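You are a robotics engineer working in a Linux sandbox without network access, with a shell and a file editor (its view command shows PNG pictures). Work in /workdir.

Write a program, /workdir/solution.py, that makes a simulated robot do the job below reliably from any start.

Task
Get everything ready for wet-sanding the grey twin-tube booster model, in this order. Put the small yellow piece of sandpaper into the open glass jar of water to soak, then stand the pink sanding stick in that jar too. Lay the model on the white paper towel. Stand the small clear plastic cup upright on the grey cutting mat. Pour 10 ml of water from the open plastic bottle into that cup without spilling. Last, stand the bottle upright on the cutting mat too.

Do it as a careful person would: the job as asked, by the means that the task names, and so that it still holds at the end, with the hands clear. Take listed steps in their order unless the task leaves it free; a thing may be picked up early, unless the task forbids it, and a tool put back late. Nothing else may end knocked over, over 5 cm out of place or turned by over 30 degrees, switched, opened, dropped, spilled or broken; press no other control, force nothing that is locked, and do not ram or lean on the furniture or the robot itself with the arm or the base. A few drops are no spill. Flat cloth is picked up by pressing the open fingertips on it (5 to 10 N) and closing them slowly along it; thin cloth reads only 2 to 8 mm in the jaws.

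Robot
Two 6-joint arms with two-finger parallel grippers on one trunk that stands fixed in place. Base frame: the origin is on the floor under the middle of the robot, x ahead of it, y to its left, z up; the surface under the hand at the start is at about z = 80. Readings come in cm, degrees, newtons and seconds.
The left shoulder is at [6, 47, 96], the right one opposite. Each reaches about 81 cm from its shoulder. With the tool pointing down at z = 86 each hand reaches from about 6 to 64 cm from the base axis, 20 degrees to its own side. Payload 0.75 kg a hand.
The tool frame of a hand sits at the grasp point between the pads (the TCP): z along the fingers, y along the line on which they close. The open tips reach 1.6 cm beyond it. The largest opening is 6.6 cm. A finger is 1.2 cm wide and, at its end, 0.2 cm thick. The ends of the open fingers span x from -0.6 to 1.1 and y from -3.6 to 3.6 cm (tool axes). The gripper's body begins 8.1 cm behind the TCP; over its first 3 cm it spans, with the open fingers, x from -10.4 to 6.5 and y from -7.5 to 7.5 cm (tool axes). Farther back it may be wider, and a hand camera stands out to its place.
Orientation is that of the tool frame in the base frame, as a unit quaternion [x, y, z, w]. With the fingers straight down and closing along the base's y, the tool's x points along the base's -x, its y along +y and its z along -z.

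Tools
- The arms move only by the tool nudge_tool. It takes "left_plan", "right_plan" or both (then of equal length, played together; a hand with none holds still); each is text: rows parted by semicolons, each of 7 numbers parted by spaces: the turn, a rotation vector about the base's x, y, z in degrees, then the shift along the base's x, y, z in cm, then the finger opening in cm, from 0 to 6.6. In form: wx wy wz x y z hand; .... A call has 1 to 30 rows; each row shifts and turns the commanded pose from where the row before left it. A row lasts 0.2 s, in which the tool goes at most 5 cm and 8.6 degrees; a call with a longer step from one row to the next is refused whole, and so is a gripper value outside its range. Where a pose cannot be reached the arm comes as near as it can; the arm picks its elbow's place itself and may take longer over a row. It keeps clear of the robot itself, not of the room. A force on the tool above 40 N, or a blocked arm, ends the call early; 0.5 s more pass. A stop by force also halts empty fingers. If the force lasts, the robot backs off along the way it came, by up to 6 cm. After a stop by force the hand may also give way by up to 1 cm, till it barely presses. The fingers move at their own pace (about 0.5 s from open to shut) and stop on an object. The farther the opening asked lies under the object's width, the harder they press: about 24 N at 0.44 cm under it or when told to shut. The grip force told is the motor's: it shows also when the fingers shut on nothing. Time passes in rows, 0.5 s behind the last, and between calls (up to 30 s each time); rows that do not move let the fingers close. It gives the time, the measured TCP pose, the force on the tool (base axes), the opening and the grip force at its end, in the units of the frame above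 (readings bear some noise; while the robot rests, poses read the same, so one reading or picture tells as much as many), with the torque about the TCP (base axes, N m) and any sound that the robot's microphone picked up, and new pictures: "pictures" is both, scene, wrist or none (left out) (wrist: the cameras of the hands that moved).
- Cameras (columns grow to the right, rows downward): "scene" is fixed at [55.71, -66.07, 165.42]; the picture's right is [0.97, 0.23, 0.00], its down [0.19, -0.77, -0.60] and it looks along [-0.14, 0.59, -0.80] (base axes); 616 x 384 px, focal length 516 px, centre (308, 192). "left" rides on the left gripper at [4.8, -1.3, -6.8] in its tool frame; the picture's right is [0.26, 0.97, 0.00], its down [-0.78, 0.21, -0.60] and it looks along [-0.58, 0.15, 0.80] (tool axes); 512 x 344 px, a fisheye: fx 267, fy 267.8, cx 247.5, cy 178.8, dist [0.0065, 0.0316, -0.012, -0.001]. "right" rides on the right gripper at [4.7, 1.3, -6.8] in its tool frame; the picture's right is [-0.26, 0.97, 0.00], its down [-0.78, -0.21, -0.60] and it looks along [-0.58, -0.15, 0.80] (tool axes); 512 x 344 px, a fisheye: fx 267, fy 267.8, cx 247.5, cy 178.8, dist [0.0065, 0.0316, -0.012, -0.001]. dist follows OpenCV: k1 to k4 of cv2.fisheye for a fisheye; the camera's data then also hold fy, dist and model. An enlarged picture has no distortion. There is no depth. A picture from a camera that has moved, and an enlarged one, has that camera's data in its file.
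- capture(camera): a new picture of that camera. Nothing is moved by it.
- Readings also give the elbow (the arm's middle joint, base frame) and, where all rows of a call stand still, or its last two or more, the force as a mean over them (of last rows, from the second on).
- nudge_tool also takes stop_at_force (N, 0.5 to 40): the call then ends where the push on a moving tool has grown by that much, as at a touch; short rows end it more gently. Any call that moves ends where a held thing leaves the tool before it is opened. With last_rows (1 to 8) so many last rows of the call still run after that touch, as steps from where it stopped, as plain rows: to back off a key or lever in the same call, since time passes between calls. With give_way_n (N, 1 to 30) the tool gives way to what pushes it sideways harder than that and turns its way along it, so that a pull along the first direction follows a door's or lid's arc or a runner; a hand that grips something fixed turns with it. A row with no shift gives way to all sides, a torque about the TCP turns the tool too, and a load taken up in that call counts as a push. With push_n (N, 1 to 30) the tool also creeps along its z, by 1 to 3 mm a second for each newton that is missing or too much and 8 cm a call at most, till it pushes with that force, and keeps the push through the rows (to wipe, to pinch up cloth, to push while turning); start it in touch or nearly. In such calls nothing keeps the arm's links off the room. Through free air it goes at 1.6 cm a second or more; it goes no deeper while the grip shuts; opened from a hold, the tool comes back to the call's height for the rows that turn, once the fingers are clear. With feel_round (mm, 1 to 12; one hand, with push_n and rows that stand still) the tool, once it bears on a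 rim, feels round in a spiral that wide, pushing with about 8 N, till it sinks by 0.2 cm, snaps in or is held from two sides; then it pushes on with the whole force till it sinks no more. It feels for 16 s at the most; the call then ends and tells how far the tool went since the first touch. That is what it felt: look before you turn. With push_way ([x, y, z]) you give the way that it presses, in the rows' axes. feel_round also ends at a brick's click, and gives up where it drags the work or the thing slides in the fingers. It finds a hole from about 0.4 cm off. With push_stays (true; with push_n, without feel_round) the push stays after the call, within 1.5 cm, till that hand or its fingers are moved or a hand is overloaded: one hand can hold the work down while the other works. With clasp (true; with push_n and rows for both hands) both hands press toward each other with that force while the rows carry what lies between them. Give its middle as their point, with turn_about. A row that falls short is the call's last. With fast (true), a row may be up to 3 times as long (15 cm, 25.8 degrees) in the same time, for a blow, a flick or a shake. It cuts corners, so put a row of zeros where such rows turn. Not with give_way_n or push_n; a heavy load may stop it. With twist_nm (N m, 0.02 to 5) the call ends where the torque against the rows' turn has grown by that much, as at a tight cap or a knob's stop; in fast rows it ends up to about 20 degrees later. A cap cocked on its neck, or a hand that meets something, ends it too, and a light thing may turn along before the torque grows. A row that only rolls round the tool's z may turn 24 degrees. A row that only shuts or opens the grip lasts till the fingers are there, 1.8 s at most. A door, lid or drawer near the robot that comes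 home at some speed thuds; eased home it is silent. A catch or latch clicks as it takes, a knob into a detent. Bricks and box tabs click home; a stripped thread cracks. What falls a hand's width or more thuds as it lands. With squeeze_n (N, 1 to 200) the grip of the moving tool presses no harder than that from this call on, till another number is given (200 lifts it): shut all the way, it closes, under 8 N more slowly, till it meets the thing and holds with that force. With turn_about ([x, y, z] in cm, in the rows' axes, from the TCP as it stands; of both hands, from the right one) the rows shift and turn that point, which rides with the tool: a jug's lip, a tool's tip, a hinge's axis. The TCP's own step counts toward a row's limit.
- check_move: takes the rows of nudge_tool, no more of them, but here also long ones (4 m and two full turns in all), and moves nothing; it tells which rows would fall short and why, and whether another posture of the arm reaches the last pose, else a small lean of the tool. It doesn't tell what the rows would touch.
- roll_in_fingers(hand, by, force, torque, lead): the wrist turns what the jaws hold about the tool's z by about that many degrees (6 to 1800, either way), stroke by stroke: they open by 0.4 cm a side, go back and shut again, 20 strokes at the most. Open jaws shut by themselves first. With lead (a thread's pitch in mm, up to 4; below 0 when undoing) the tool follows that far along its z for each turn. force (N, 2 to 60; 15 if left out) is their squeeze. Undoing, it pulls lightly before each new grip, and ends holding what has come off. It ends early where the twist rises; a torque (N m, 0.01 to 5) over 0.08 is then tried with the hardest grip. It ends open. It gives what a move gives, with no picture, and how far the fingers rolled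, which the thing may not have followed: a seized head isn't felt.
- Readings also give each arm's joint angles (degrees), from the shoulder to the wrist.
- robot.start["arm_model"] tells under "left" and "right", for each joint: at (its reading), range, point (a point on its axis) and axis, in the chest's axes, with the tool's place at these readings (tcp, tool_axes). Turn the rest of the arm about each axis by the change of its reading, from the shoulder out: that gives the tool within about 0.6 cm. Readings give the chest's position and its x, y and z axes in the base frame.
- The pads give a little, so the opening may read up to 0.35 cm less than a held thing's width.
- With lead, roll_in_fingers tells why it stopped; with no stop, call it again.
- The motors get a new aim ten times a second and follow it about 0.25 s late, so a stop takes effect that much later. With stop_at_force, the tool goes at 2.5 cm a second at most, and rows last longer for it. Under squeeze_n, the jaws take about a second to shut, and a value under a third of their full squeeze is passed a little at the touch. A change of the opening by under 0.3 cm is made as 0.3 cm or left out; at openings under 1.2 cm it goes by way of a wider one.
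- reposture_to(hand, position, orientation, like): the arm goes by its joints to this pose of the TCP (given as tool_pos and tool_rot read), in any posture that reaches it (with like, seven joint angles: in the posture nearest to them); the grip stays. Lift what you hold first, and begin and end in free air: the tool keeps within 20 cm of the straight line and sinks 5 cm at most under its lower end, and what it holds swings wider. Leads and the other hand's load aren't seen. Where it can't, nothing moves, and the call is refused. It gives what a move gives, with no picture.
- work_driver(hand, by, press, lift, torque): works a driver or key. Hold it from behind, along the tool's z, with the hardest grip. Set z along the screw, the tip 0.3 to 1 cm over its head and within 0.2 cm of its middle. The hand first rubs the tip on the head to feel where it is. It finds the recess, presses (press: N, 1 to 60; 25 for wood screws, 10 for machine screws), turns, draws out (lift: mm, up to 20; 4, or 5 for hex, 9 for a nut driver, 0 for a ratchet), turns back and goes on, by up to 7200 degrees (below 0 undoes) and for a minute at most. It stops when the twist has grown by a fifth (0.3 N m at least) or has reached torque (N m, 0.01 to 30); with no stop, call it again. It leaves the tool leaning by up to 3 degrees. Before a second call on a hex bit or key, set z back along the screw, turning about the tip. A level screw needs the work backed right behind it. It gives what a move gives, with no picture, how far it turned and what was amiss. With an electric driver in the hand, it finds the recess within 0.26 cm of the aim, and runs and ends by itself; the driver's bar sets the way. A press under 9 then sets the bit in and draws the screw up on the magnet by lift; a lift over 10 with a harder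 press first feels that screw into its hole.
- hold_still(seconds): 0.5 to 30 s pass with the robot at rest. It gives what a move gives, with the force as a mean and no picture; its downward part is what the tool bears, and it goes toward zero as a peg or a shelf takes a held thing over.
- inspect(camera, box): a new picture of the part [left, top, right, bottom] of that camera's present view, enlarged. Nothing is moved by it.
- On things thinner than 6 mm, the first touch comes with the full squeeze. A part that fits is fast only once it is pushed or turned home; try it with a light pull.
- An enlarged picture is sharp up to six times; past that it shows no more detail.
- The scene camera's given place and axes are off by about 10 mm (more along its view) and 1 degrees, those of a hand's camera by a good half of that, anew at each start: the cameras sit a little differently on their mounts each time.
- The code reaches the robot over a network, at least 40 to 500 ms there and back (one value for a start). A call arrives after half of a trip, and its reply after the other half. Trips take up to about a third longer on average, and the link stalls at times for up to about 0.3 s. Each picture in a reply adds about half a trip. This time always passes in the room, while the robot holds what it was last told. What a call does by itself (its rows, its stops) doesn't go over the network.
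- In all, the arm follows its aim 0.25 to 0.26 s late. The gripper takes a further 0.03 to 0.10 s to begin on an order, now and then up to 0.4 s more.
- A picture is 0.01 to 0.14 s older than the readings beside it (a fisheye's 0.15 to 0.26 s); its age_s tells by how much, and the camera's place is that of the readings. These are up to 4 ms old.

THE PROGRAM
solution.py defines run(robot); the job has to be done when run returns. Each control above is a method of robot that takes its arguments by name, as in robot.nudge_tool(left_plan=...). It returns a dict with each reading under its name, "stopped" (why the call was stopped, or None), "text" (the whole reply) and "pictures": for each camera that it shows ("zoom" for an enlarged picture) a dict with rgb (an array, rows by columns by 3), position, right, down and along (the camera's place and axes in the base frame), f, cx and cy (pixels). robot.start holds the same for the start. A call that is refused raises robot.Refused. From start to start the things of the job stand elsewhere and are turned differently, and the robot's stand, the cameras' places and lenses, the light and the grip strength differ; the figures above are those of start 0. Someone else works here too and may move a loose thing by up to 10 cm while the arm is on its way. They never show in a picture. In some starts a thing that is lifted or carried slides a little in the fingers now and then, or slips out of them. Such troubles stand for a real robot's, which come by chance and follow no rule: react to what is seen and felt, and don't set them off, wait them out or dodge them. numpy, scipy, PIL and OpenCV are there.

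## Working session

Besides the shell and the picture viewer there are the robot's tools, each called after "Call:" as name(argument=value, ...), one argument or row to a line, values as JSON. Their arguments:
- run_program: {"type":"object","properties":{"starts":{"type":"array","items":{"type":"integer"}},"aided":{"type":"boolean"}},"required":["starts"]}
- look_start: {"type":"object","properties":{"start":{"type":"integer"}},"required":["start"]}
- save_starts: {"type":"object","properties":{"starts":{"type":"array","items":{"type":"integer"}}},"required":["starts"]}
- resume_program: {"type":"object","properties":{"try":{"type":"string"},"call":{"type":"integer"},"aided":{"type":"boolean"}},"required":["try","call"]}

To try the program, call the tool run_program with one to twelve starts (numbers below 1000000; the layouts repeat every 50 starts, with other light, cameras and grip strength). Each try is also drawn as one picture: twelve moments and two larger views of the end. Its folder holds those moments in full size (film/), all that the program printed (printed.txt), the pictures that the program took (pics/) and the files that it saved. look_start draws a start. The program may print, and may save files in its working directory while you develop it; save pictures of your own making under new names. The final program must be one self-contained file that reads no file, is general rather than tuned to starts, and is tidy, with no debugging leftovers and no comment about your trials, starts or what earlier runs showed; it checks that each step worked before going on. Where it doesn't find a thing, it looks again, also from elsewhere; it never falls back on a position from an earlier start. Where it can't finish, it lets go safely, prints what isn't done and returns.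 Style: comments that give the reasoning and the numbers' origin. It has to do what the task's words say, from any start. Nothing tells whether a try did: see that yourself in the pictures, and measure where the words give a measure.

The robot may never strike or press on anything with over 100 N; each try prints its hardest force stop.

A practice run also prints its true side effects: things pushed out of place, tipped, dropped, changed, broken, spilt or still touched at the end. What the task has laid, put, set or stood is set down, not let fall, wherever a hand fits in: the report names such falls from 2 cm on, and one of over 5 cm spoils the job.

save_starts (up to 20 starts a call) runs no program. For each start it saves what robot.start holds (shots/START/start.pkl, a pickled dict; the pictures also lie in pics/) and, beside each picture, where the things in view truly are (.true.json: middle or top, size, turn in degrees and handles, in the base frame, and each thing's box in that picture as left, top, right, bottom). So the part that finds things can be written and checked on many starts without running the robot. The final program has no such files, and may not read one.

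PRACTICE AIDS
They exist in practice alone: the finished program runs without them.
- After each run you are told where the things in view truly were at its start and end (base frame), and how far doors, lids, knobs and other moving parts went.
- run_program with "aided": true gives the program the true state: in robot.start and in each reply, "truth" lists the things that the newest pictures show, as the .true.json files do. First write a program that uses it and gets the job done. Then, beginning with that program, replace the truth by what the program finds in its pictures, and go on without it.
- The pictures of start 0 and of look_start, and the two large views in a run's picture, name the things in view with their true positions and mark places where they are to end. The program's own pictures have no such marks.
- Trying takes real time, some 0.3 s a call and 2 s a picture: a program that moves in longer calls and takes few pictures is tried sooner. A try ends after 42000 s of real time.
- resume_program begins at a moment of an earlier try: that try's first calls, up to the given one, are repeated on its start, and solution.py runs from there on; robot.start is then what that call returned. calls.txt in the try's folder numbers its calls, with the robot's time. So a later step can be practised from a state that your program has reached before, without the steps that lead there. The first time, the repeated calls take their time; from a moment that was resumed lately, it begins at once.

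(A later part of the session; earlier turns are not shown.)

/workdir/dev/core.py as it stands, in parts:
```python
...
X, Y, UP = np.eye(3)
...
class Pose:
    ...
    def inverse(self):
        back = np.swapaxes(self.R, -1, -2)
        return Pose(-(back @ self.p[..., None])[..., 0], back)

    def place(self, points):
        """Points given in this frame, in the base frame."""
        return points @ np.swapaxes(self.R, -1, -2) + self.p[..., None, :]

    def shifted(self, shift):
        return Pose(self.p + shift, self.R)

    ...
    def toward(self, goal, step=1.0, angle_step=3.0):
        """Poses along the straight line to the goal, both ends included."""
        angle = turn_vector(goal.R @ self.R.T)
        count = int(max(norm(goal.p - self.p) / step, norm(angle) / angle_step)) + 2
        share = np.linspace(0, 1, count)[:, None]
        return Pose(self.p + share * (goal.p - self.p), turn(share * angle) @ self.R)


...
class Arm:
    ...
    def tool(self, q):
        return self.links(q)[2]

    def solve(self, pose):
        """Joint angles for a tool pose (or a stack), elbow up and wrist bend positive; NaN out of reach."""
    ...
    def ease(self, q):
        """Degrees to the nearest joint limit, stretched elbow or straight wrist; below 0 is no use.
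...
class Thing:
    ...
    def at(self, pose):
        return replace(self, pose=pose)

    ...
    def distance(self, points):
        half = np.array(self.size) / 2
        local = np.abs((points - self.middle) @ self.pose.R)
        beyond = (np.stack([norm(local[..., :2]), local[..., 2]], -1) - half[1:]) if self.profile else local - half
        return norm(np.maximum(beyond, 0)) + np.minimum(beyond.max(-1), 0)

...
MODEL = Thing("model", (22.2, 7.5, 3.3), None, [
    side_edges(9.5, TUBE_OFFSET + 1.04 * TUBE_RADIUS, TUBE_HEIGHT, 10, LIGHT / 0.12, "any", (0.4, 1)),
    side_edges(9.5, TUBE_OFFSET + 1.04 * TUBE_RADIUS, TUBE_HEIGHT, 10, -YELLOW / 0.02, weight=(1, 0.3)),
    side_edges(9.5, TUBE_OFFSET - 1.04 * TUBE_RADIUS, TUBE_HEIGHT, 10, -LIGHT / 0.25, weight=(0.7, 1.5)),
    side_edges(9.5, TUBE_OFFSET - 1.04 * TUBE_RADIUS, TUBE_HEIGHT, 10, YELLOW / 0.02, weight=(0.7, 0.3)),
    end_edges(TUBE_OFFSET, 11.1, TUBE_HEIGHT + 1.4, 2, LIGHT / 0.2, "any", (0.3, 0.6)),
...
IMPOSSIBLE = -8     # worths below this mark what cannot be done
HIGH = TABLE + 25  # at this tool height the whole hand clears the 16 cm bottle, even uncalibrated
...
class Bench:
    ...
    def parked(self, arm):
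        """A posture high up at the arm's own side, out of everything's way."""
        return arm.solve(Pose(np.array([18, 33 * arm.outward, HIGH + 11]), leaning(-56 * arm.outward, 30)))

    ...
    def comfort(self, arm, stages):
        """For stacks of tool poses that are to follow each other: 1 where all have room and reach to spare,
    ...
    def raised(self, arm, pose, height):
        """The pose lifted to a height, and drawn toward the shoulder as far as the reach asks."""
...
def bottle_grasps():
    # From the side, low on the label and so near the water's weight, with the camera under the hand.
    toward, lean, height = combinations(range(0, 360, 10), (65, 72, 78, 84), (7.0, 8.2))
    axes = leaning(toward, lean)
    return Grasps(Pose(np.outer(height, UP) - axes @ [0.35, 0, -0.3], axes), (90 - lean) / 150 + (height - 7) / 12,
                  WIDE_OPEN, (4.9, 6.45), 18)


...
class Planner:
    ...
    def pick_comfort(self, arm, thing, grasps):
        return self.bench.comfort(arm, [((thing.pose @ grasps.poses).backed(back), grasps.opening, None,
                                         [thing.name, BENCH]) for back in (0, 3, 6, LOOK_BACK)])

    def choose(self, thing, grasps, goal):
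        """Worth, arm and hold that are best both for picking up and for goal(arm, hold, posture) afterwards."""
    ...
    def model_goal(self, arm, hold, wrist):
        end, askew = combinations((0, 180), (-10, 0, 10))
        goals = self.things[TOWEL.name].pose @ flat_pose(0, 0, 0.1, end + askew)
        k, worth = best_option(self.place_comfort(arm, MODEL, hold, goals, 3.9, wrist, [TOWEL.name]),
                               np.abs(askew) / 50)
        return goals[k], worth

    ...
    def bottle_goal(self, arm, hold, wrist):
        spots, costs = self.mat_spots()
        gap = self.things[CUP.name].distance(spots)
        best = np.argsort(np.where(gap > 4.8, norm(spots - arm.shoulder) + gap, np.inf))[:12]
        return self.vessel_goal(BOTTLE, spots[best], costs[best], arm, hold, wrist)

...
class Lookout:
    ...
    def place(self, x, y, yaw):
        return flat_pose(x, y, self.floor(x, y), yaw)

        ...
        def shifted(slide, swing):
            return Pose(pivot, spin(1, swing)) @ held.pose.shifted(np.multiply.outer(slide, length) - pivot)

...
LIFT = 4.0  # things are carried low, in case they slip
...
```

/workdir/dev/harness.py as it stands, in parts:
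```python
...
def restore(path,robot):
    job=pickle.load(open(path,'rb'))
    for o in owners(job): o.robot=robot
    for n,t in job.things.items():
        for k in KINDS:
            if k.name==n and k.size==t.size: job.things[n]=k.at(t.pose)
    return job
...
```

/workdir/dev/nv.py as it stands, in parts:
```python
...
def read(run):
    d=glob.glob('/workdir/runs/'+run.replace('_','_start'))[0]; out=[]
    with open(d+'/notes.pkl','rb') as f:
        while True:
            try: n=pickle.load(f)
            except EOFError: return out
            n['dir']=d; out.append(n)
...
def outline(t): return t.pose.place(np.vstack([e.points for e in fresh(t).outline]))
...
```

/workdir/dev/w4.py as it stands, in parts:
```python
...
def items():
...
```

```bash
cd /workdir; cp dev/old/solution_034.py solution.py; grep -n "#\|>>" runs/045_start163/log.txt | tail -75 | cut -c1-220; ls runs/045_start163/*.pkl runs/045_start179/*.pkl
```

```text
593:    # track name=jar thing=[ 40.07 -10.08  80.  ] stayed=[ 39.99 -10.08  80.  ]/0.40 moved=[ 39.99 -10.08  80.  ]/0.40
596:    # down name=bottle miss=[ 0.16 -0.09  0.17]
601:    # track name=jar thing=[ 40.07 -10.08  80.  ] stayed=[39.77 -9.78 80.  ]/0.20 moved=[38.34 -7.28 80.  ]/0.21
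602:    # track name=bottle thing=[47.85 15.42 80.  ] stayed=[48.07 15.5  80.  ]/0.83 moved=[48.12 15.57 80.  ]/0.83
607:    # track name=bottle thing=[48.07 15.5  80.  ] stayed=[48.15 15.35 80.  ]/0.87 moved=[48.15 15.35 80.  ]/0.87
612:    # track name=jar thing=[ 40.07 -10.08  80.  ] stayed=[39.62 -9.56 80.  ]/0.22 moved=[39.6  -9.53 80.  ]/0.23
613:    # track name=bottle thing=[48.15 15.35 80.  ] stayed=[48.07 15.5  80.  ]/0.83 moved=[48.07 15.5  80.  ]/0.83
614:    # own name=bottle thing=[48.07 15.5  80.  ] stayed=[48.07 15.5  80.  ]/0.00
619:    # track name=jar thing=[ 40.07 -10.08  80.  ] stayed=[39.62 -9.48 80.  ]/0.22 moved=[39.62 -9.51 80.  ]/0.22
620:    # track name=bottle thing=[48.07 15.5  80.  ] stayed=[48.15 15.57 80.  ]/0.82 moved=[48.15 15.57 80.  ]/0.82
622:    # own name=bottle thing=[48.15 15.57 80.  ] stayed=[47.73 15.24 80.  ]/0.71
627:    # track name=jar thing=[ 40.07 -10.08  80.  ] stayed=[39.62 -9.48 80.  ]/0.22 moved=[39.64 -9.51 80.  ]/0.22
628:    # track name=bottle thing=[48.08 15.26 80.  ] stayed=[48.08 15.56 80.  ]/0.82 moved=[48.08 15.53 80.  ]/0.83
630:    # own name=bottle thing=[48.08 15.56 80.  ] stayed=[47.9  15.19 80.  ]/0.73
639:    # at name=bottle miss=[-0.03 -0.02 -0.02] thing=[48.05 15.21 80.  ]
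641:    # width name=bottle width=5.38 side=left
644:    # width name=bottle width=5.38 side=left
645:    # held name=bottle thing=[47.92 15.58 83.71] tool=[48.41 15.39 92.21]
648:    # gauge name=bottle thing=[47.92 15.58 83.71] best=[0.09 0.81] before=0.52 moved=[47.93 15.58 83.8 ]/0.92
649:  >> trying again, as the bottle cannot be brought to its place as it is held
653:    # width name=bottle width=5.38 side=left
654:    # held name=bottle thing=[47.99 15.15 83.87] tool=[48.39 15.03 92.29]
657:    # gauge name=bottle thing=[47.99 15.15 83.87] best=[0.07 0.  ] before=0.90 moved=[47.99 15.15 83.94]/0.90
659:    # track name=jar thing=[ 40.07 -10.08  80.  ] stayed=[ 39.99 -10.16  80.  ]/0.41 moved=[ 39.99 -10.16  80.  ]/0.41
662:    # down name=bottle miss=[ 0.24 -0.    0.06]
667:    # track name=jar thing=[ 40.07 -10.08  80.  ] stayed=[39.62 -9.48 80.  ]/0.23 moved=[39.62 -9.51 80.  ]/0.23
668:    # track name=bottle thing=[48.05 15.21 80.  ] stayed=[48.2  15.36 80.  ]/0.84 moved=[48.2  15.36 80.  ]/0.84
673:    # track name=bottle thing=[48.2  15.36 80.  ] stayed=[48.2  15.13 80.  ]/0.91 moved=[48.2  15.13 80.  ]/0.91
678:    # track name=jar thing=[ 40.07 -10.08  80.  ] stayed=[39.77 -9.78 80.  ]/0.22 moved=[39.62 -9.5  80.  ]/0.22
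679:    # track name=bottle thing=[48.2  15.13 80.  ] stayed=[48.2  15.36 80.  ]/0.84 moved=[48.2  15.36 80.  ]/0.84
680:    # own name=bottle thing=[48.2  15.36 80.  ] stayed=[48.2  15.36 80.  ]/0.00
685:    # track name=jar thing=[ 40.07 -10.08  80.  ] stayed=[39.62 -9.48 80.  ]/0.24 moved=[39.64 -9.51 80.  ]/0.24
686:    # track name=bottle thing=[48.2  15.36 80.  ] stayed=[48.2  15.36 80.  ]/0.83 moved=[48.2  15.36 80.  ]/0.83
688:    # own name=bottle thing=[48.2  15.36 80.  ] stayed=[47.83 15.06 80.  ]/0.71
693:    # track name=jar thing=[ 40.07 -10.08  80.  ] stayed=[39.77 -9.78 80.  ]/0.21 moved=[39.57 -9.53 80.  ]/0.23
694:    # track name=bottle thing=[48.14 15.07 80.  ] stayed=[48.14 15.3  80.  ]/0.82 moved=[48.21 15.34 80.  ]/0.83
696:    # own name=bottle thing=[48.14 15.3  80.  ] stayed=[47.99 15.   80.  ]/0.73
699:    # at name=bottle miss=[ 0.05 -0.09  0.04] thing=[48.11 15.01 80.  ]
701:    # width name=bottle width=5.38 side=left
704:    # width name=bottle width=5.38 side=left
705:    # held name=bottle thing=[47.64 15.33 83.64] tool=[48.24 15.16 92.08]
708:    # gauge name=bottle thing=[47.64 15.33 83.64] best=[0.09 0.45] before=0.53 moved=[47.65 15.33 83.73]/0.89
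709:  >> trying again, as the bottle cannot be brought to its place as it is held
713:    # width name=bottle width=5.38 side=left
714:    # held name=bottle thing=[48.11 15.09 83.95] tool=[48.57 14.92 92.31]
717:    # gauge name=bottle thing=[48.11 15.09 83.95] best=[-0.07  0.  ] before=0.87 moved=[48.11 15.09 83.88]/0.88
719:    # track name=jar thing=[ 40.07 -10.08  80.  ] stayed=[ 39.99 -10.16  80.  ]/0.40 moved=[ 39.99 -10.16  80.  ]/0.40
722:    # down name=bottle miss=[ 0.17 -0.07  0.09]
727:    # track name=jar thing=[ 40.07 -10.08  80.  ] stayed=[39.77 -9.78 80.  ]/0.22 moved=[39.63 -9.51 80.  ]/0.21
728:    # track name=bottle thing=[48.11 15.01 80.  ] stayed=[48.34 15.01 80.  ]/0.84 moved=[48.34 15.01 80.  ]/0.84
733:    # track name=bottle thing=[48.34 15.01 80.  ] stayed=[48.41 14.78 80.  ]/0.86 moved=[48.41 14.78 80.  ]/0.86
738:    # track name=jar thing=[ 40.07 -10.08  80.  ] stayed=[39.62 -9.48 80.  ]/0.26 moved=[39.62 -9.53 80.  ]/0.26
739:    # track name=bottle thing=[48.41 14.78 80.  ] stayed=[48.34 15.   80.  ]/0.83 moved=[48.34 15.   80.  ]/0.83
740:    # own name=bottle thing=[48.34 15.   80.  ] stayed=[48.34 15.   80.  ]/0.00
745:    # track name=jar thing=[ 40.07 -10.08  80.  ] stayed=[39.77 -9.78 80.  ]/0.24 moved=[39.79 -9.76 80.  ]/0.24
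746:    # track name=bottle thing=[48.34 15.   80.  ] stayed=[48.34 15.   80.  ]/0.82 moved=[48.34 15.   80.  ]/0.82
748:    # own name=bottle thing=[48.34 15.   80.  ] stayed=[48.04 14.7  80.  ]/0.71
753:    # track name=jar thing=[ 40.07 -10.08  80.  ] stayed=[39.62 -9.48 80.  ]/0.25 moved=[39.57 -9.53 80.  ]/0.25
754:    # track name=bottle thing=[48.29 14.72 80.  ] stayed=[48.37 15.02 80.  ]/0.83 moved=[48.37 14.99 80.  ]/0.83
756:    # own name=bottle thing=[48.37 15.02 80.  ] stayed=[48.14 14.64 80.  ]/0.73
765:    # at name=bottle miss=[ 0.   -0.07 -0.1 ] thing=[48.32 14.67 80.  ]
767:    # width name=bottle width=5.40 side=left
770:    # width name=bottle width=5.40 side=left
771:    # held name=bottle thing=[48.07 14.9  83.93] tool=[48.62 14.82 92.21]
774:    # gauge name=bottle thing=[48.07 14.9  83.93] best=[0.17 0.39] before=0.67 moved=[48.07 14.9  84.1 ]/0.98
775:  >> trying again, as the bottle cannot be brought to its place as it is held
779:    # width name=bottle width=5.40 side=left
780:    # held name=bottle thing=[48.28 14.69 83.71] tool=[48.71 14.64 91.83]
783:    # gauge name=bottle thing=[48.28 14.69 83.71] best=[0. 0.] before=0.96 moved=[48.28 14.69 83.71]/0.96
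785:    # track name=jar thing=[ 40.07 -10.08  80.  ] stayed=[ 39.99 -10.16  80.  ]/0.40 moved=[ 39.99 -10.16  80.  ]/0.40
788:    # down name=bottle miss=[ 0.1  -0.1   0.17]
793:    # track name=jar thing=[ 40.07 -10.08  80.  ] stayed=[39.62 -9.56 80.  ]/0.26 moved=[39.57 -9.53 80.  ]/0.26
794:    # track name=bottle thing=[48.32 14.67 80.  ] stayed=[48.39 14.82 80.  ]/0.84 moved=[48.39 14.82 80.  ]/0.84
799:    # track name=bottle thing=[48.39 14.82 80.  ] stayed=[48.39 14.59 80.  ]/0.90 moved=[48.39 14.59 80.  ]/0.90
800:  >> giving up, as 4 tries with the bottle failed
runs/045_start163/notes.pkl
runs/045_start163/state_042.pkl
runs/045_start163/state_084.pkl
runs/045_start163/state_122.pkl
runs/045_start163/state_160.pkl
runs/045_start163/state_193.pkl
runs/045_start179/notes.pkl
runs/045_start179/state_042.pkl
runs/045_start179/state_084.pkl
runs/045_start179/state_123.pkl
```

```bash
cd /workdir; grep -n "#\|>>" runs/045_start179/log.txt | awk 'NR>38' | head -70 | cut -c1-220; cat dev/off.py
```

```text
128:    # track name=sanding stick thing=[ 34.15 -14.62  80.  ]15 stayed=[ 34.08 -14.54  80.  ]14/1.01 moved=[ 34.07 -14.5   80.  ]14/1.02
130:    # own name=sanding stick thing=[ 34.08 -14.54  80.  ]14 stayed=[ 33.97 -14.42  80.  ]15/0.59
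135:    # track name=bottle thing=[41.5  18.77 80.  ] stayed=[41.5  18.77 80.  ]/0.00 moved=[29.5   6.77 80.  ]/0.00
136:    # track name=jar thing=[ 45.72 -23.28  80.  ] stayed=[ 45.65 -23.28  80.  ]/0.62 moved=[ 45.65 -23.28  80.  ]/0.62
137:    # track name=sanding stick thing=[ 34.   -14.42  80.  ]15 stayed=[ 34.07 -14.5   80.  ]15/0.95 moved=[ 34.07 -14.5   80.  ]15/0.95
139:    # own name=sanding stick thing=[ 34.07 -14.5   80.  ]15 stayed=[ 33.99 -14.43  80.  ]15/0.71
144:    # track name=bottle thing=[41.5  18.77 80.  ] stayed=[41.5  18.77 80.  ]/0.00 moved=[29.5   6.77 80.  ]/0.00
145:    # track name=jar thing=[ 45.72 -23.28  80.  ] stayed=[ 45.72 -23.28  80.  ]/0.61 moved=[ 45.72 -23.28  80.  ]/0.61
146:    # track name=sanding stick thing=[ 34.03 -14.42  80.  ]15 stayed=[ 34.03 -14.57  80.  ]15/0.94 moved=[ 34.03 -14.57  80.  ]15/0.94
148:    # own name=sanding stick thing=[ 34.03 -14.57  80.  ]15 stayed=[ 33.96 -14.45  80.  ]15/0.68
151:    # at name=sanding stick miss=[-0.07 -0.   -0.07] thing=[ 33.99 -14.44  80.  ]15
153:    # width name=sanding stick width=1.66 side=right
156:    # width name=sanding stick width=1.66 side=right
157:    # held name=sanding stick thing=[ 33.91 -14.41  83.94]15 tool=[ 29.39 -15.56  85.79]
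160:    # gauge name=sanding stick thing=[ 33.91 -14.41  83.94]15 best=[0.08 0.39] before=0.61 moved=[ 33.98 -14.4   83.91]15/0.64
164:    # width name=sanding stick width=1.66 side=right
165:    # held name=sanding stick thing=[ 47.08 -26.86  95.39]110 tool=[ 47.1  -27.05 100.41]
168:    # gauge name=sanding stick thing=[ 47.08 -26.86  95.39]110 best=[-0.09  0.09] before=0.72 moved=[ 47.09 -26.9   95.48]110/0.73
171:    # track name=bottle thing=[41.5  18.77 80.  ] stayed=[41.5  18.77 80.  ]/0.00 moved=[29.5   6.77 80.  ]/0.00
172:    # track name=jar thing=[ 45.72 -23.28  80.  ] stayed=[ 45.65 -23.28  80.  ]/0.60 moved=[ 45.65 -23.28  80.  ]/0.60
174:    # own name=jar thing=[ 45.65 -23.28  80.  ] stayed=[ 45.62 -23.24  80.  ]/0.38
178:    # over name=sanding stick thing=[ 46.91 -26.64  95.61]110 tool=[ 46.94 -26.85 100.62] jar=[ 45.65 -23.28  80.  ] goal=[ 46.24 -24.89  86.88]
180:    # in name=sanding stick miss=[-0.03 -0.03 -0.07]
185:    # stick moved=[ 46.75 -25.74  85.76]114/0.77 best=[294.    46.45]
186:  >> done: sanding stick into the jar
187:    # step name=model mat=[ 71.88 -19.62  80.18]
193:    # track name=bottle thing=[41.5  18.77 80.  ] stayed=[41.5  18.77 80.  ]/0.00 moved=[29.5   6.77 80.  ]/0.00
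194:    # track name=jar thing=[ 45.65 -23.28  80.  ] stayed=[ 45.64 -23.19  80.  ]/0.49 moved=[ 45.58 -23.15  80.  ]/0.49
195:    # track name=model thing=[ 64.97 -15.24  80.2 ]54 stayed=[ 64.97 -15.24  80.2 ]54/0.99 moved=[ 64.92 -15.26  80.2 ]54/0.99
197:    # own name=model thing=[ 64.97 -15.24  80.2 ]54 stayed=[ 64.94 -15.24  80.2 ]54/0.67
202:    # track name=bottle thing=[41.5  18.77 80.  ] stayed=[41.5  18.77 80.  ]/0.00 moved=[29.5   6.77 80.  ]/0.00
203:    # track name=jar thing=[ 45.65 -23.28  80.  ] stayed=[ 45.64 -23.13  80.  ]/0.38 moved=[ 45.64 -23.13  80.  ]/0.38
204:    # track name=model thing=[ 64.94 -15.24  80.2 ]54 stayed=[ 64.94 -15.24  80.2 ]55/1.01 moved=[ 64.95 -15.19  80.2 ]55/1.01
206:    # own name=model thing=[ 64.94 -15.24  80.2 ]55 stayed=[ 64.99 -15.13  80.2 ]54/0.58
211:    # track name=bottle thing=[41.5  18.77 80.  ] stayed=[41.5  18.77 80.  ]/0.00 moved=[29.5   6.77 80.  ]/0.00
212:    # track name=jar thing=[ 45.65 -23.28  80.  ] stayed=[ 45.5  -22.91  80.  ]/0.37 moved=[ 45.5  -22.93  80.  ]/0.37
213:    # track name=model thing=[ 64.98 -15.14  80.2 ]54 stayed=[ 64.91 -15.28  80.2 ]55/0.92 moved=[ 64.94 -15.3   80.2 ]55/0.93
215:    # own name=model thing=[ 64.91 -15.28  80.2 ]55 stayed=[ 65.06 -15.09  80.2 ]54/0.58
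222:    # at name=model miss=[-0.18 -0.05 -0.11] thing=[ 65.05 -15.1   80.2 ]54
224:    # width name=model width=2.95 side=right
227:    # width name=model width=2.95 side=right
228:    # held name=model thing=[ 65.14 -15.34  84.16]54 tool=[ 62.87 -14.65  86.2 ]
229:  >> trying again, as the right arm has no free way
233:    # width name=model width=2.95 side=right
234:    # held name=model thing=[ 65.08 -15.1   84.29]55 tool=[ 62.8  -14.41  86.31]
237:    # track name=bottle thing=[41.5  18.77 80.  ] stayed=[41.5  18.77 80.  ]/0.00 moved=[29.5   6.77 80.  ]/0.00
238:    # track name=jar thing=[ 45.65 -23.28  80.  ] stayed=[ 45.5  -22.91  80.  ]/0.42 moved=[ 45.5  -22.93  80.  ]/0.42
241:    # down name=model miss=[ 0.08  0.16 -0.01]
247:    # track name=bottle thing=[41.5  18.77 80.  ] stayed=[41.5  18.77 80.  ]/0.00 moved=[29.5   6.77 80.  ]/0.00
248:    # track name=jar thing=[ 45.65 -23.28  80.  ] stayed=[ 45.5  -22.91  80.  ]/0.40 moved=[ 45.5  -22.93  80.  ]/0.39
249:    # track name=model thing=[ 65.05 -15.1   80.2 ]54 stayed=[ 65.13 -15.17  80.2 ]55/0.78 moved=[ 65.16 -15.11  80.2 ]55/0.78
251:    # track name=bottle thing=[41.5  18.77 80.  ] stayed=[41.5  18.77 80.  ]/0.00 moved=[29.5   6.77 80.  ]/0.00
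252:    # track name=jar thing=[ 45.65 -23.28  80.  ] stayed=[ 45.65 -23.13  80.  ]/0.42 moved=[ 45.65 -23.13  80.  ]/0.42
253:    # track name=paper towel thing=[ 45.77 -41.71  80.  ]94 stayed=[ 45.7  -41.71  80.  ]94/0.66 moved=[ 45.76 -41.81  80.  ]94/0.65
259:    # track name=model thing=[ 65.13 -15.17  80.2 ]55 stayed=[ 65.14 -15.09  80.2 ]55/1.07 moved=[ 65.18 -15.04  80.2 ]55/1.08
264:    # track name=bottle thing=[41.5  18.77 80.  ] stayed=[41.5  18.77 80.  ]/0.00 moved=[29.5   6.77 80.  ]/0.00
265:    # track name=jar thing=[ 45.65 -23.28  80.  ] stayed=[ 45.64 -23.19  80.  ]/0.47 moved=[ 45.58 -23.15  80.  ]/0.48
266:    # track name=model thing=[ 65.14 -15.09  80.2 ]55 stayed=[ 65.15 -15.09  80.2 ]55/1.04 moved=[ 65.18 -15.03  80.2 ]55/1.06
268:    # own name=model thing=[ 65.15 -15.09  80.2 ]55 stayed=[ 65.19 -15.06  80.2 ]55/0.64
273:    # track name=bottle thing=[41.5  18.77 80.  ] stayed=[41.5  18.77 80.  ]/0.00 moved=[29.5   6.77 80.  ]/0.00
274:    # track name=jar thing=[ 45.65 -23.28  80.  ] stayed=[ 45.49 -23.2   80.  ]/0.38 moved=[ 45.49 -23.2   80.  ]/0.38
275:    # track name=model thing=[ 65.19 -15.06  80.2 ]55 stayed=[ 65.12 -15.14  80.2 ]55/1.00 moved=[ 65.1  -15.12  80.2 ]55/1.00
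277:    # own name=model thing=[ 65.12 -15.14  80.2 ]55 stayed=[ 65.08 -15.15  80.2 ]55/0.60
282:    # track name=bottle thing=[41.5  18.77 80.  ] stayed=[41.5  18.77 80.  ]/0.00 moved=[29.5   6.77 80.  ]/0.00
283:    # track name=jar thing=[ 45.65 -23.28  80.  ] stayed=[ 45.43 -22.91  80.  ]/0.39 moved=[ 45.5  -22.93  80.  ]/0.39
284:    # track name=model thing=[ 65.08 -15.15  80.2 ]55 stayed=[ 65.16 -15.07  80.2 ]55/0.95 moved=[ 65.09 -15.12  80.2 ]55/0.96
286:    # own name=model thing=[ 65.16 -15.07  80.2 ]55 stayed=[ 65.12 -15.11  80.2 ]55/0.64
294:    # at name=model miss=[-0.02  0.01  0.01] thing=[ 65.12 -15.11  80.2 ]55
296:    # width name=model width=2.95 side=right
299:    # width name=model width=2.95 side=right
"""offline bench from the saved truth (no robot)"""
from aid import *
import json
class Fake:
    """perfect tracking of the commanded pose"""
    class Refused(Exception): pass
    def __init__(s,st):
        s.start=st; s.arms={k:Arm(s,k) for k in ('left','right')}; s.cmd={k:a.tool(a.read_q) for k,a in s.arms.items()}; s.w=dict(left=6.6,right=6.6); s.t=0; s.trace=[]
    def reply(s):
        r=dict(time=s.t,stopped=None,pictures={})
        for k,a in s.arms.items():
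            j=np.zeros(7); j[JOINTS]=a.solve(s.cmd[k])*a.signs; assert np.isfinite(j).all(),'aim out of reach'
            r.update({k+'_joint angles':j,k+'_tool_pos':s.cmd[k].p,k+'_tool_rot':Rotation.from_matrix(s.cmd[k].R).as_quat(),k+'_gripper_width':s.w[k],k+'_force':[0,0,0]})
        return r
    def nudge_tool(s,**kw):
        for k in s.arms:
            for row in (kw[k+'_plan'].split(';') if k+'_plan' in kw else []):
                v=np.array(row.split(),float); P=s.cmd[k]; s.cmd[k]=Pose(P.p+v[3:6],turn(v[:3])@P.R); s.w[k]=v[6]; s.t+=.2; s.trace.append((k,s.cmd[k]))
        s.t+=.7; return s.reply()
    def reposture_to(s,hand,position,orientation,like):
        s.cmd[hand]=Pose(np.array(position),Rotation.from_quat(orientation).as_matrix()); s.t+=2; return s.reply()
    def hold_still(s,seconds): s.t+=seconds; return s.reply()
_st=None
def truth(s):
    T={}
    for c in ['left','right','scene']:
        for t in json.load(open(f'/workdir/shots/{s}/pics/000_{c}.true.json'))['things']:
            if 'centre' in t: T[t['name']]=t
    return T
def offline(s):
    global _st
    if _st is None:
        with open('/workdir/runs/009_start3/log.pkl','rb') as f: _st=pickle.load(f)[3]
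    r=Fake(_st); T=truth(s)
    b=Bench.__new__(Bench); b.robot=r; b.left,b.right=b.arms=Arm(r,'left'),Arm(r,'right')
    c=np.array(T['twin booster model']['centre'])+[6.9,-4.6,0]; b.mat=flat_pose(c[0],c[1],80.2)
    I=flat_pose(0,0,0); b.things={k.name:true_thing(I,T[n]) for n,k in NAMES.items() if n in T and k is not TOWEL}
    b.towel=TOWEL.at(flat_pose(c[0]-26.2,c[1]-22.1,80,93.5))
    for a in b.arms: a.leads=lambda q:np.zeros((2,6)); a.reposture(b.parked(a))
    return b
```

```bash
cd /workdir/dev; cat > v3.py <<'EOF'
from nv import *
def at_note(run,state,k,tag='held',name=None):
    ns=read(run); job=restore(ns[0]['dir']+'/state_%03d.pkl'%state,None)
    n=[n for n in ns if n['tag']==tag and n.get('name')==name][k]
    return job,n,ns
def setq(arm,q):
    arm.read_q=q-arm.offsets; arm.read_pose=arm.tool(arm.read_q)
if __name__=='__main__':
    job,n,ns=at_note('045_179',123,0,name='model'); b=job.bench; a=b.right
    setq(b.left,b.parked(b.left)); setq(a,a.solve(n['tool'])); a.held=MODEL.at(n['tool'].inverse()@n['thing'].pose); del b.things['model']; a.opening=0
    print({k:t.pose.p for k,t in b.things.items()}, 'q',a.q,'ease',a.ease(a.q),'lean',np.degrees(np.arccos(-a.pose.R[2,2])),'limits',a.limits)
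    pose,w=job.planner.model_goal(a,a.hold,a.q); g=pose.shifted(LIFT*UP)@a.hold; print(w,g.p,a.solve(g))
    ends=[a.pose,g]; other=b.left.outline(b.left.q)
    for height in np.arange(86,HIGH+20,3):
        up,over=(b.raised(a,e,height) for e in ends)
        rise,descent=a.solve(ends[0].toward(up,1.5)),a.solve(over.toward(ends[1],1.5)); across=a.solve(up.toward(over,1.5))
        path=np.vstack([rise,across,descent]); e=a.ease(path)
        room=b.room(a,np.nan_to_num(path),a.opening,a.held.points)
        k=np.nanargmin(room); P=a.tool(path[k]); pts=P.place(a.held.points)
        print(height,up.p,over.p,'ease %.1f'%e.min(),e.argmin(),len(rise),len(across),path[e.argmin()],'jump %.0f'%np.nanmax(np.abs(np.diff(path,axis=0))),'room %.1f'%room.min(),k,{nm:round(t.distance(pts).min(),1) for nm,t in b.things.items() if t.distance(pts).min()<3})
EOF
python3 v3.py; grep -n "#\|>>" ../runs/045_start163/log.txt | grep -v "track\|own\|level\|ring\|dip" | tail -62 | head -36 | cut -c1-200
```

```text
{'bottle': array([41.5 , 18.77, 80.  ]), 'jar': array([ 45.65, -23.28,  80.  ]), 'cup': array([43.73, -4.38, 80.  ]), 'paper towel': array([ 45.77, -41.71,  80.  ]), 'sanding stick': array([ 46.75, -25.74,  85.76])} q [ 25.4   51.82  50.36  17.73  52.6  143.49] ease 6.642976597593588 lean 29.796493169458685 limits [[-175.  175.]
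 [-104.   70.]
 [   2.  178.]
 [-175.  175.]
 [-105.  126.]
 [-175.  175.]]
0.6371731723223251 [ 43.57 -42.61  86.12] [ -8.23  18.86 110.46  33.55  61.78  59.05]
86.0 [ 62.87 -14.65  86.2 ] [ 43.57 -42.61  86.12] ease 6.6 0 2 24 [ 25.4   51.82  50.36  17.73  52.6  143.49] jump 6 room -0.9 20 {'jar': np.float64(-0.9), 'sanding stick': np.float64(-0.3)}
89.0 [ 62.87 -14.65  89.  ] [ 43.57 -42.61  89.  ] ease 6.6 0 3 24 [ 25.4   51.82  50.36  17.73  52.6  143.49] jump 6 room -0.4 21 {'jar': np.float64(-0.4), 'sanding stick': np.float64(-0.1)}
92.0 [ 62.87 -14.65  92.  ] [ 43.57 -42.61  92.  ] ease 6.6 0 5 24 [ 25.4   51.82  50.36  17.73  52.6  143.49] jump 7 room -0.4 20 {'sanding stick': np.float64(-0.4)}
95.0 [ 61.13 -15.64  95.  ] [ 43.57 -42.61  95.  ] ease 6.6 0 8 23 [ 25.4   51.82  50.36  17.73  52.6  143.49] jump 5 room -0.4 33 {'sanding stick': np.float64(-0.4)}
98.0 [ 61.13 -15.64  98.  ] [ 43.57 -42.61  98.  ] ease 6.6 0 9 23 [ 25.4   51.82  50.36  17.73  52.6  143.49] jump 6 room -0.4 36 {'sanding stick': np.float64(-0.4)}
101.0 [ 59.4  -16.62 101.  ] [ 43.57 -42.61 101.  ] ease 6.6 0 12 22 [ 25.4   51.82  50.36  17.73  52.6  143.49] jump 5 room -0.4 40 {'sanding stick': np.float64(-0.4)}
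104.0 [ 59.4  -16.62 104.  ] [ 43.57 -42.61 104.  ] ease 5.0 13 14 22 [ 25.08  37.71  42.22  14.72  74.08 150.06] jump 6 room -0.4 44 {'sanding stick': np.float64(-0.4)}
107.0 [ 57.66 -17.61 107.  ] [ 43.57 -42.61 107.  ] ease 6.6 0 16 21 [ 25.4   51.82  50.36  17.73  52.6  143.49] jump 5 room -0.4 47 {'sanding stick': np.float64(-0.4)}
110.0 [ 55.92 -18.6  110.  ] [ 43.57 -42.61 110.  ] ease 6.6 0 18 19 [ 25.4   51.82  50.36  17.73  52.6  143.49] jump 5 room -0.4 49 {'sanding stick': np.float64(-0.4)}
113.0 [ 54.18 -19.59 113.  ] [ 43.57 -42.61 113.  ] ease 6.6 0 21 18 [ 25.4   51.82  50.36  17.73  52.6  143.49] jump 4 room -0.4 53 {'sanding stick': np.float64(-0.4)}
116.0 [ 52.44 -20.58 116.  ] [ 43.57 -42.61 116.  ] ease 6.2 39 23 17 [ -8.23   7.31  66.56  31.14 109.67  87.96] jump 4 room -0.4 56 {'sanding stick': np.float64(-0.4)}
119.0 [ 50.7  -21.57 119.  ] [ 43.57 -42.61 119.  ] ease 2.7 24 25 16 [ 24.01  21.14  39.94  14.64  92.57 153.86] jump 5 room -0.4 59 {'sanding stick': np.float64(-0.4)}
122.0 [ 47.23 -23.55 122.  ] [ 15.76 -45.86 122.  ] ease -7.8 54 28 27 [-40.32 -34.84  94.16  32.2  137.54  66.93] jump 7 room 0.5 85 {'sanding stick': np.float64(0.5)}
177:    # over name=sanding stick thing=[ 42.98 -12.34  95.57]140 tool=[ 42.84 -12.28 100.35] jar=[ 40.07 -10.08  80.  ] goal=[ 41.38 -11.18  86.88]
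179:    # in name=sanding stick miss=[ 0.1  -0.06 -0.05]
184:    # stick moved=[ 40.78 -10.71  86.96]139/0.48 best=[318.54  29.05]
185:  >> done: sanding stick into the jar
186:    # step name=model mat=[ 72.24 -19.53  80.35]
222:    # at name=model miss=[-0.04  0.21  0.15] thing=[ 65.32 -15.12  80.2 ]54
224:    # width name=model width=2.97 side=right
227:    # width name=model width=2.97 side=right
228:    # held name=model thing=[ 65.41 -15.38  84.21]54 tool=[ 63.14 -14.51  86.26]
231:    # width name=model width=2.97 side=right
232:    # held name=model thing=[ 45.99 -41.6   84.  ]94 tool=[ 43.69 -42.41  86.04]
254:  >> done: model onto the towel
255:    # step name=cup mat=[ 72.24 -19.53  80.35]
287:    # at name=cup miss=[-0.07 -0.05 -0.05] thing=[41.23 -0.07 80.  ]
289:    # width name=cup width=4.03 side=left
292:    # width name=cup width=4.03 side=left
293:    # held name=cup thing=[41.16  0.13 84.13] tool=[40.92  0.14 87.48]
296:    # width name=cup width=4.03 side=left
297:    # held name=cup thing=[58.8  -0.18 84.08] tool=[58.57 -0.17 87.42]
313:  >> done: cup onto the mat
314:    # step name=bottle mat=[ 72.24 -19.53  80.35]
346:    # at name=bottle miss=[0.   0.04 0.05] thing=[47.85 15.42 80.  ]
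348:    # width name=bottle width=5.35 side=left
351:    # width name=bottle width=5.35 side=left
352:    # held name=bottle thing=[47.58 15.78 83.62] tool=[48.18 15.72 92.13]
355:    # gauge name=bottle thing=[47.58 15.78 83.62] best=[0.17 0.45] before=0.56 moved=[47.59 15.78 83.79]/0.96
359:    # width name=bottle width=5.35 side=left
360:    # held name=bottle thing=[58.97  8.38 83.9 ] tool=[59.43  8.14 92.25]
364:    # gauge name=bottle thing=[58.97  8.38 83.9 ] best=[0.07 0.36] before=1.01 moved=[58.97  8.38 83.97]/1.03
581:  >> poured 9.3 ml
583:  >> trying again, as the bottle cannot be brought to its place as it is held
587:    # width name=bottle width=5.35 side=left
588:    # held name=bottle thing=[47.78 15.33 84.  ] tool=[48.2  15.28 92.35]
591:    # gauge name=bottle thing=[47.78 15.33 84.  ] best=[0. 0.] before=0.97 moved=[47.78 15.33 84.  ]/0.97
639:    # at name=bottle miss=[-0.03 -0.02 -0.02] thing=[48.05 15.21 80.  ]
641:    # width name=bottle width=5.38 side=left
```

```bash
cd /workdir/dev; nproc; free -g | head -2; for f in t3.py t4.py t5.py t7.py aid.py; do echo "== $f"; cat $f | cut -c1-220; done; ls ../shots | tr '\n' ' '
```

```text
2
               total        used        free      shared  buff/cache   available
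Mem:               3           0           3           0           0           3
== t3.py
from off import *
import time,sys
lean=lambda P:int(np.degrees(np.arccos(-P.R[2,2])).round())
def pick(P,kind,gr,goal,tag=''):
    b=P.bench; t=b.things[kind.name]; t0=time.process_time()
    w0,a,h=P.choose(t,gr,goal)
    if a is None:
        if kind.profile and not tag: return pick(P,kind,gr,P.relay_goal(t,gr,goal),'RELAY ')+pick(P,kind,gr,goal,' ')
        raise Trouble(kind.name)
    g=t.pose@h; q=a.solve(g)
    c=b.comfort(a,[(g[None].backed(k),gr.opening,None,[t.name,BENCH]) for k in (0,3,6,10)])[0]
    G,w=goal(a,h,q); x=''
    if kind is BOTTLE and 'R' not in tag:
        (tw,tt),w2=P.pour_goal(a,h,q); x=f'pour {tw:.0f} {wrap(tt+azimuth(h.R[:,2])):.0f} w{w2:.1f}'
    if kind is not MODEL: P.vacant.append(t.pose.p)
    if kind is PAPER: del b.things[kind.name]
    else: b.things[kind.name]=kind.at(G)
    return f'{tag}{kind.name[-5:]} {a.side[0]}{lean(g):2d} c{c:.1f} w{w:.1f} {(G.p-b.mat.p)[:2].round() if kind in (CUP,BOTTLE) else ""}{x} {time.process_time()-t0:.0f}s| '
for s in eval(sys.argv[1]):
    b=offline(s); P=Planner(b); b.things[TOWEL.name]=b.towel; o=''
    for k,gr,goal in ((PAPER,paper_grasps(),P.paper_goal),(STICK,stick_grasps(),P.stick_goal),(MODEL,model_grasps(),P.model_goal),(CUP,cup_grasps(),None),(BOTTLE,bottle_grasps(),P.pour_and_stand)):
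        try: o+=pick(P,k,gr,goal or P.cup_goal())
        except (Trouble,KeyError) as e: o+='!!'+str(e)+' | '
    print(s,o,flush=True)
== t4.py
from off import *
for s in range(35):
    b=offline(s)
    print(s,'mat',b.mat.p[:2],' '.join(f'{n[:5]}({t.pose.p[0]:.0f},{t.pose.p[1]:.0f}'+(f',{azimuth(t.pose.R[:,0]):.0f})' if t.turning else ')') for n,t in b.things.items()))
== t5.py
from off import *
def why(b,a,q,opening,load,handled):
    tool=a.tool(q); front,back=tool.place(finger_points(opening)),a.body(q)
    if load is not None: front=np.concatenate([front,tool.place(load)],-2)
    both=np.concatenate([front,back],-2); g={}
    g['bench']=(back if BENCH in handled else both)[...,2].min(-1)-TABLE-CLUTTER+1
    for n,t in list(b.things.items())+[('stand',STAND),('base',ARM_BASE.at(flat_pose(*a.shoulder[:2],TABLE)))]:
        pts=back if n in handled else both; d=t.distance(pts); g[n]=d.min(); g[n+'@']=tool.inverse().place(pts[d.argmin()][None])[0]
    n=min((k for k in g if k[-1]!='@'),key=g.get)
    return n,round(float(g[n]),2),g.get(n+'@')
if __name__=='__main__':
  for s in (1,20,21):
    b=offline(s); P=Planner(b); del b.things[PAPER.name]; t=b.things[STICK.name]; gr=stick_grasps(); poses=t.pose@gr.poses; a=b.left
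    for k in range(12): print(s,k,poses.p[k],why(b,a,a.solve(poses[k]),3.6,None,[STICK.name,BENCH]))
== t7.py
from off import *; from t5 import why
import sys,collections
def pick(P,kind,gr,goal):
    b=P.bench; t=b.things[kind.name]; a,h=P.choose(t,gr,goal); q=a.solve(t.pose@h); G,w=goal(a,h,q); b.things[kind.name]=kind.at(G); print(kind.name,a.side,G.p,G.R[:,0],w)
for s in (30,):
    b=offline(s); P=Planner(b); b.things[TOWEL.name]=b.towel; del b.things[PAPER.name]
    for k,gr,goal in ((STICK,stick_grasps(),P.stick_goal),(MODEL,model_grasps(),P.model_goal)): pick(P,k,gr,goal)
    t=b.things['cup']; gr=cup_grasps(); poses=t.pose@gr.poses
    for a in b.arms:
        c=b.comfort(a,[(poses.backed(back),gr.opening,None,[t.name,BENCH]) for back in (0,3,6,10)])
        ks=np.flatnonzero(c>0); print(a.side,len(ks))
        for k in ks[::max(1,len(ks)//14)]:
            q=a.solve(poses[k]); print('  az %.0f lean %.0f c %.2f'%(azimuth(poses.R[k,:,2]),np.degrees(np.arccos(-poses.R[k,2,2])),c[k]),q,'goal %.2f'%(P.cup_goal(a,gr.poses[k],q)[1]))
        q=a.solve(poses); ok=a.ease(q)>0
        print(collections.Counter(why(b,a,x,6.4,None,[t.name,BENCH])[0] for x in q[ok]))
== aid.py
"""dev only: truth mapped into the calibrated world, saved calibration for resumed runs"""
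from core import *; from rec import Rec
import pickle,os
np.set_printoptions(precision=2,suppress=True,linewidth=200)
NAMES={'curled sandpaper':PAPER,'fine sanding stick':STICK,'twin booster model':MODEL,'paper towel':TOWEL,'rinse jar':JAR,'water cup':CUP,'water bottle':BOTTLE}
def gauge(mat,T):
    if 'twin booster model' in T: c=np.array(T['twin booster model']['centre'])+[6.9,-4.6,0]
    else: c=np.array(T['curled sandpaper']['centre'])+[33.7,1.6,0]
    m=flat_pose(mat.p[0],mat.p[1],mat.p[2],wrap(azimuth(mat.R[:,0]),180))
    return m@flat_pose(c[0],c[1],80.2).inverse()
def true_thing(G,t):
    k=NAMES[t['name']]
    if 'own_corners' in t:
        c=np.array(t['own_corners']); e=[c[1]-c[0],c[3]-c[0]]; yaw=azimuth(max(e,key=norm)); z=80
    else: yaw=t['yaw']; z=t['foot_top_z'][0]
    return k.at(G@flat_pose(t['centre'][0],t['centre'][1],z,yaw))
class Spy(Rec):
    """keeps the newest truth"""
    def __init__(s,robot):
        s.T={}; super().__init__(robot); s.T0=dict(s.T)
    def _dump(s,name,kw,r):
        super()._dump(name,kw,r)
        s.last=r
        for t in (r.get('truth') or []):
            if 'centre' in t: s.T[t['name']]=t
def show(robot,*names):
    robot.capture(camera='scene')
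    for n in names:
        t=robot.T[n]; print('   TRUE',n,{k:v for k,v in t.items() if k not in('name','box','size','corners')})
from rec import load
def resumed(robot,run):
    """Bench for a resumed run, from the calibration that the run saved"""
    run='/workdir/runs/'+run; C=pickle.load(open(run+'/cal.pkl','rb'))
    import glob
    for other in sorted(glob.glob('/workdir/runs/*_'+run.split('_')[-1]+'/log.pkl')):
        with open(other,'rb') as f: st=pickle.load(f)[3]
        if st['time']==0: break
    now=robot.start; robot.start=st
    b=Bench.__new__(Bench); b.robot=robot; b.left,b.right=b.arms=Arm(robot,'left'),Arm(robot,'right')
    b.mat,b.scene,b.things=C['mat'],C['scene'],C['things']
    r=robot.hold_still(seconds=.5)
    for a,(o,m) in zip(b.arms,C['cal']):
        a.offsets,a.mount=o,m; a.read(r); a.reposture(a.q)
    return b,C['G']
0 1 10 11 12 13 14 15 16 17 18 19 2 20 21 22 23 24 25 26 27 28 29 3 30 31 32 33 34 4 5 6 7 8 9 
```

```bash
cd /workdir/dev; cat > v4.py <<'EOF'
from v3 import *
job,n,ns=at_note('045_163',193,0,name='bottle'); b=job.bench; a=b.left; P=job.planner
setq(b.right,b.parked(b.right)); setq(a,b.parked(a))
t=b.things['bottle']; gr=bottle_grasps()
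for arm in b.arms:
    c=P.pick_comfort(arm,t,gr); print(arm.side,(c>0).sum(),c.max())
import core
def spy_best(comfort,cost):
    worth=np.where(comfort>0,comfort-cost,IMPOSSIBLE-1); k=worth.argmax(); last[:]=[comfort[k],np.broadcast_to(cost,comfort.shape)[k],(comfort>0).sum(),comfort.max()]
    return k,worth.max()
last=[]; core.best_option=spy_best
for goal in (P.pour_and_stand,P.bottle_goal):
    w,arm,h=P.choose(t,gr,goal); q=arm.solve(t.pose@h); G,w2=P.bottle_goal(arm,h,q); print(goal.__name__,w,arm.side,h.p,np.degrees(np.arccos(-h.R[2,2])),G.p,w2,last,arm.solve(G@h))
for m in [m for m in ns if m['tag']=='held' and m['name']=='bottle'][:4]:
    h=(m['tool'].inverse()@m['thing'].pose).inverse(); G,w2=P.bottle_goal(a,h,a.solve(m['tool'])); print(h.p,np.degrees(np.arccos(-h.R[2,2])),w2,last)
print(b.things['cup'].pose.p,b.mat.p,P.vacant)
EOF
python3 v4.py; python3 nv.py 045_179,045_181 "tag in ('paper','stick')" 3 500
```

```text
left 121 1.0
right 16 0.18780301497133287
pour_and_stand -0.1161822669528507 left [0.37 0.   8.48] 78.0 [58.96 -8.17 80.35] -0.23618226695285074 [np.float64(0.01381773304714926), np.float64(0.25), np.int64(1), np.float64(0.01381773304714926)] [ -49.48   64.4    46.3   122.25   15.44 -126.02]
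bottle_goal -0.41618226695285065 left [0.37 0.   8.48] 78.0 [58.96 -8.17 80.35] -0.23618226695285074 [np.float64(0.01381773304714926), np.float64(0.25), np.int64(1), np.float64(0.01381773304714926)] [ -49.48   64.4    46.3   122.25   15.44 -126.02]
[ 0.51 -0.07  8.52] 78.29608183059823 -9.0 [np.float64(-0.0), np.float64(0.25), np.int64(0), np.float64(-0.0)]
[ 0.44 -0.07  8.35] 78.74607056065173 -9.0 [np.float64(-0.0), np.float64(0.25), np.int64(0), np.float64(-0.0)]
[ 0.44 -0.07  8.35] 78.74607056065172 -9.0 [np.float64(-0.0), np.float64(0.25), np.int64(0), np.float64(-0.0)]
[ 0.47 -0.13  8.5 ] 78.13744567166815 -9.0 [np.float64(-0.0), np.float64(0.25), np.int64(0), np.float64(-0.0)]
[58.93 -0.01 80.2 ] [ 72.24 -19.53  80.35] [array([ 38.58, -21.02,  80.  ]), array([30.31, -1.39, 80.  ]), array([41.23, -0.07, 80.  ])]
6
```

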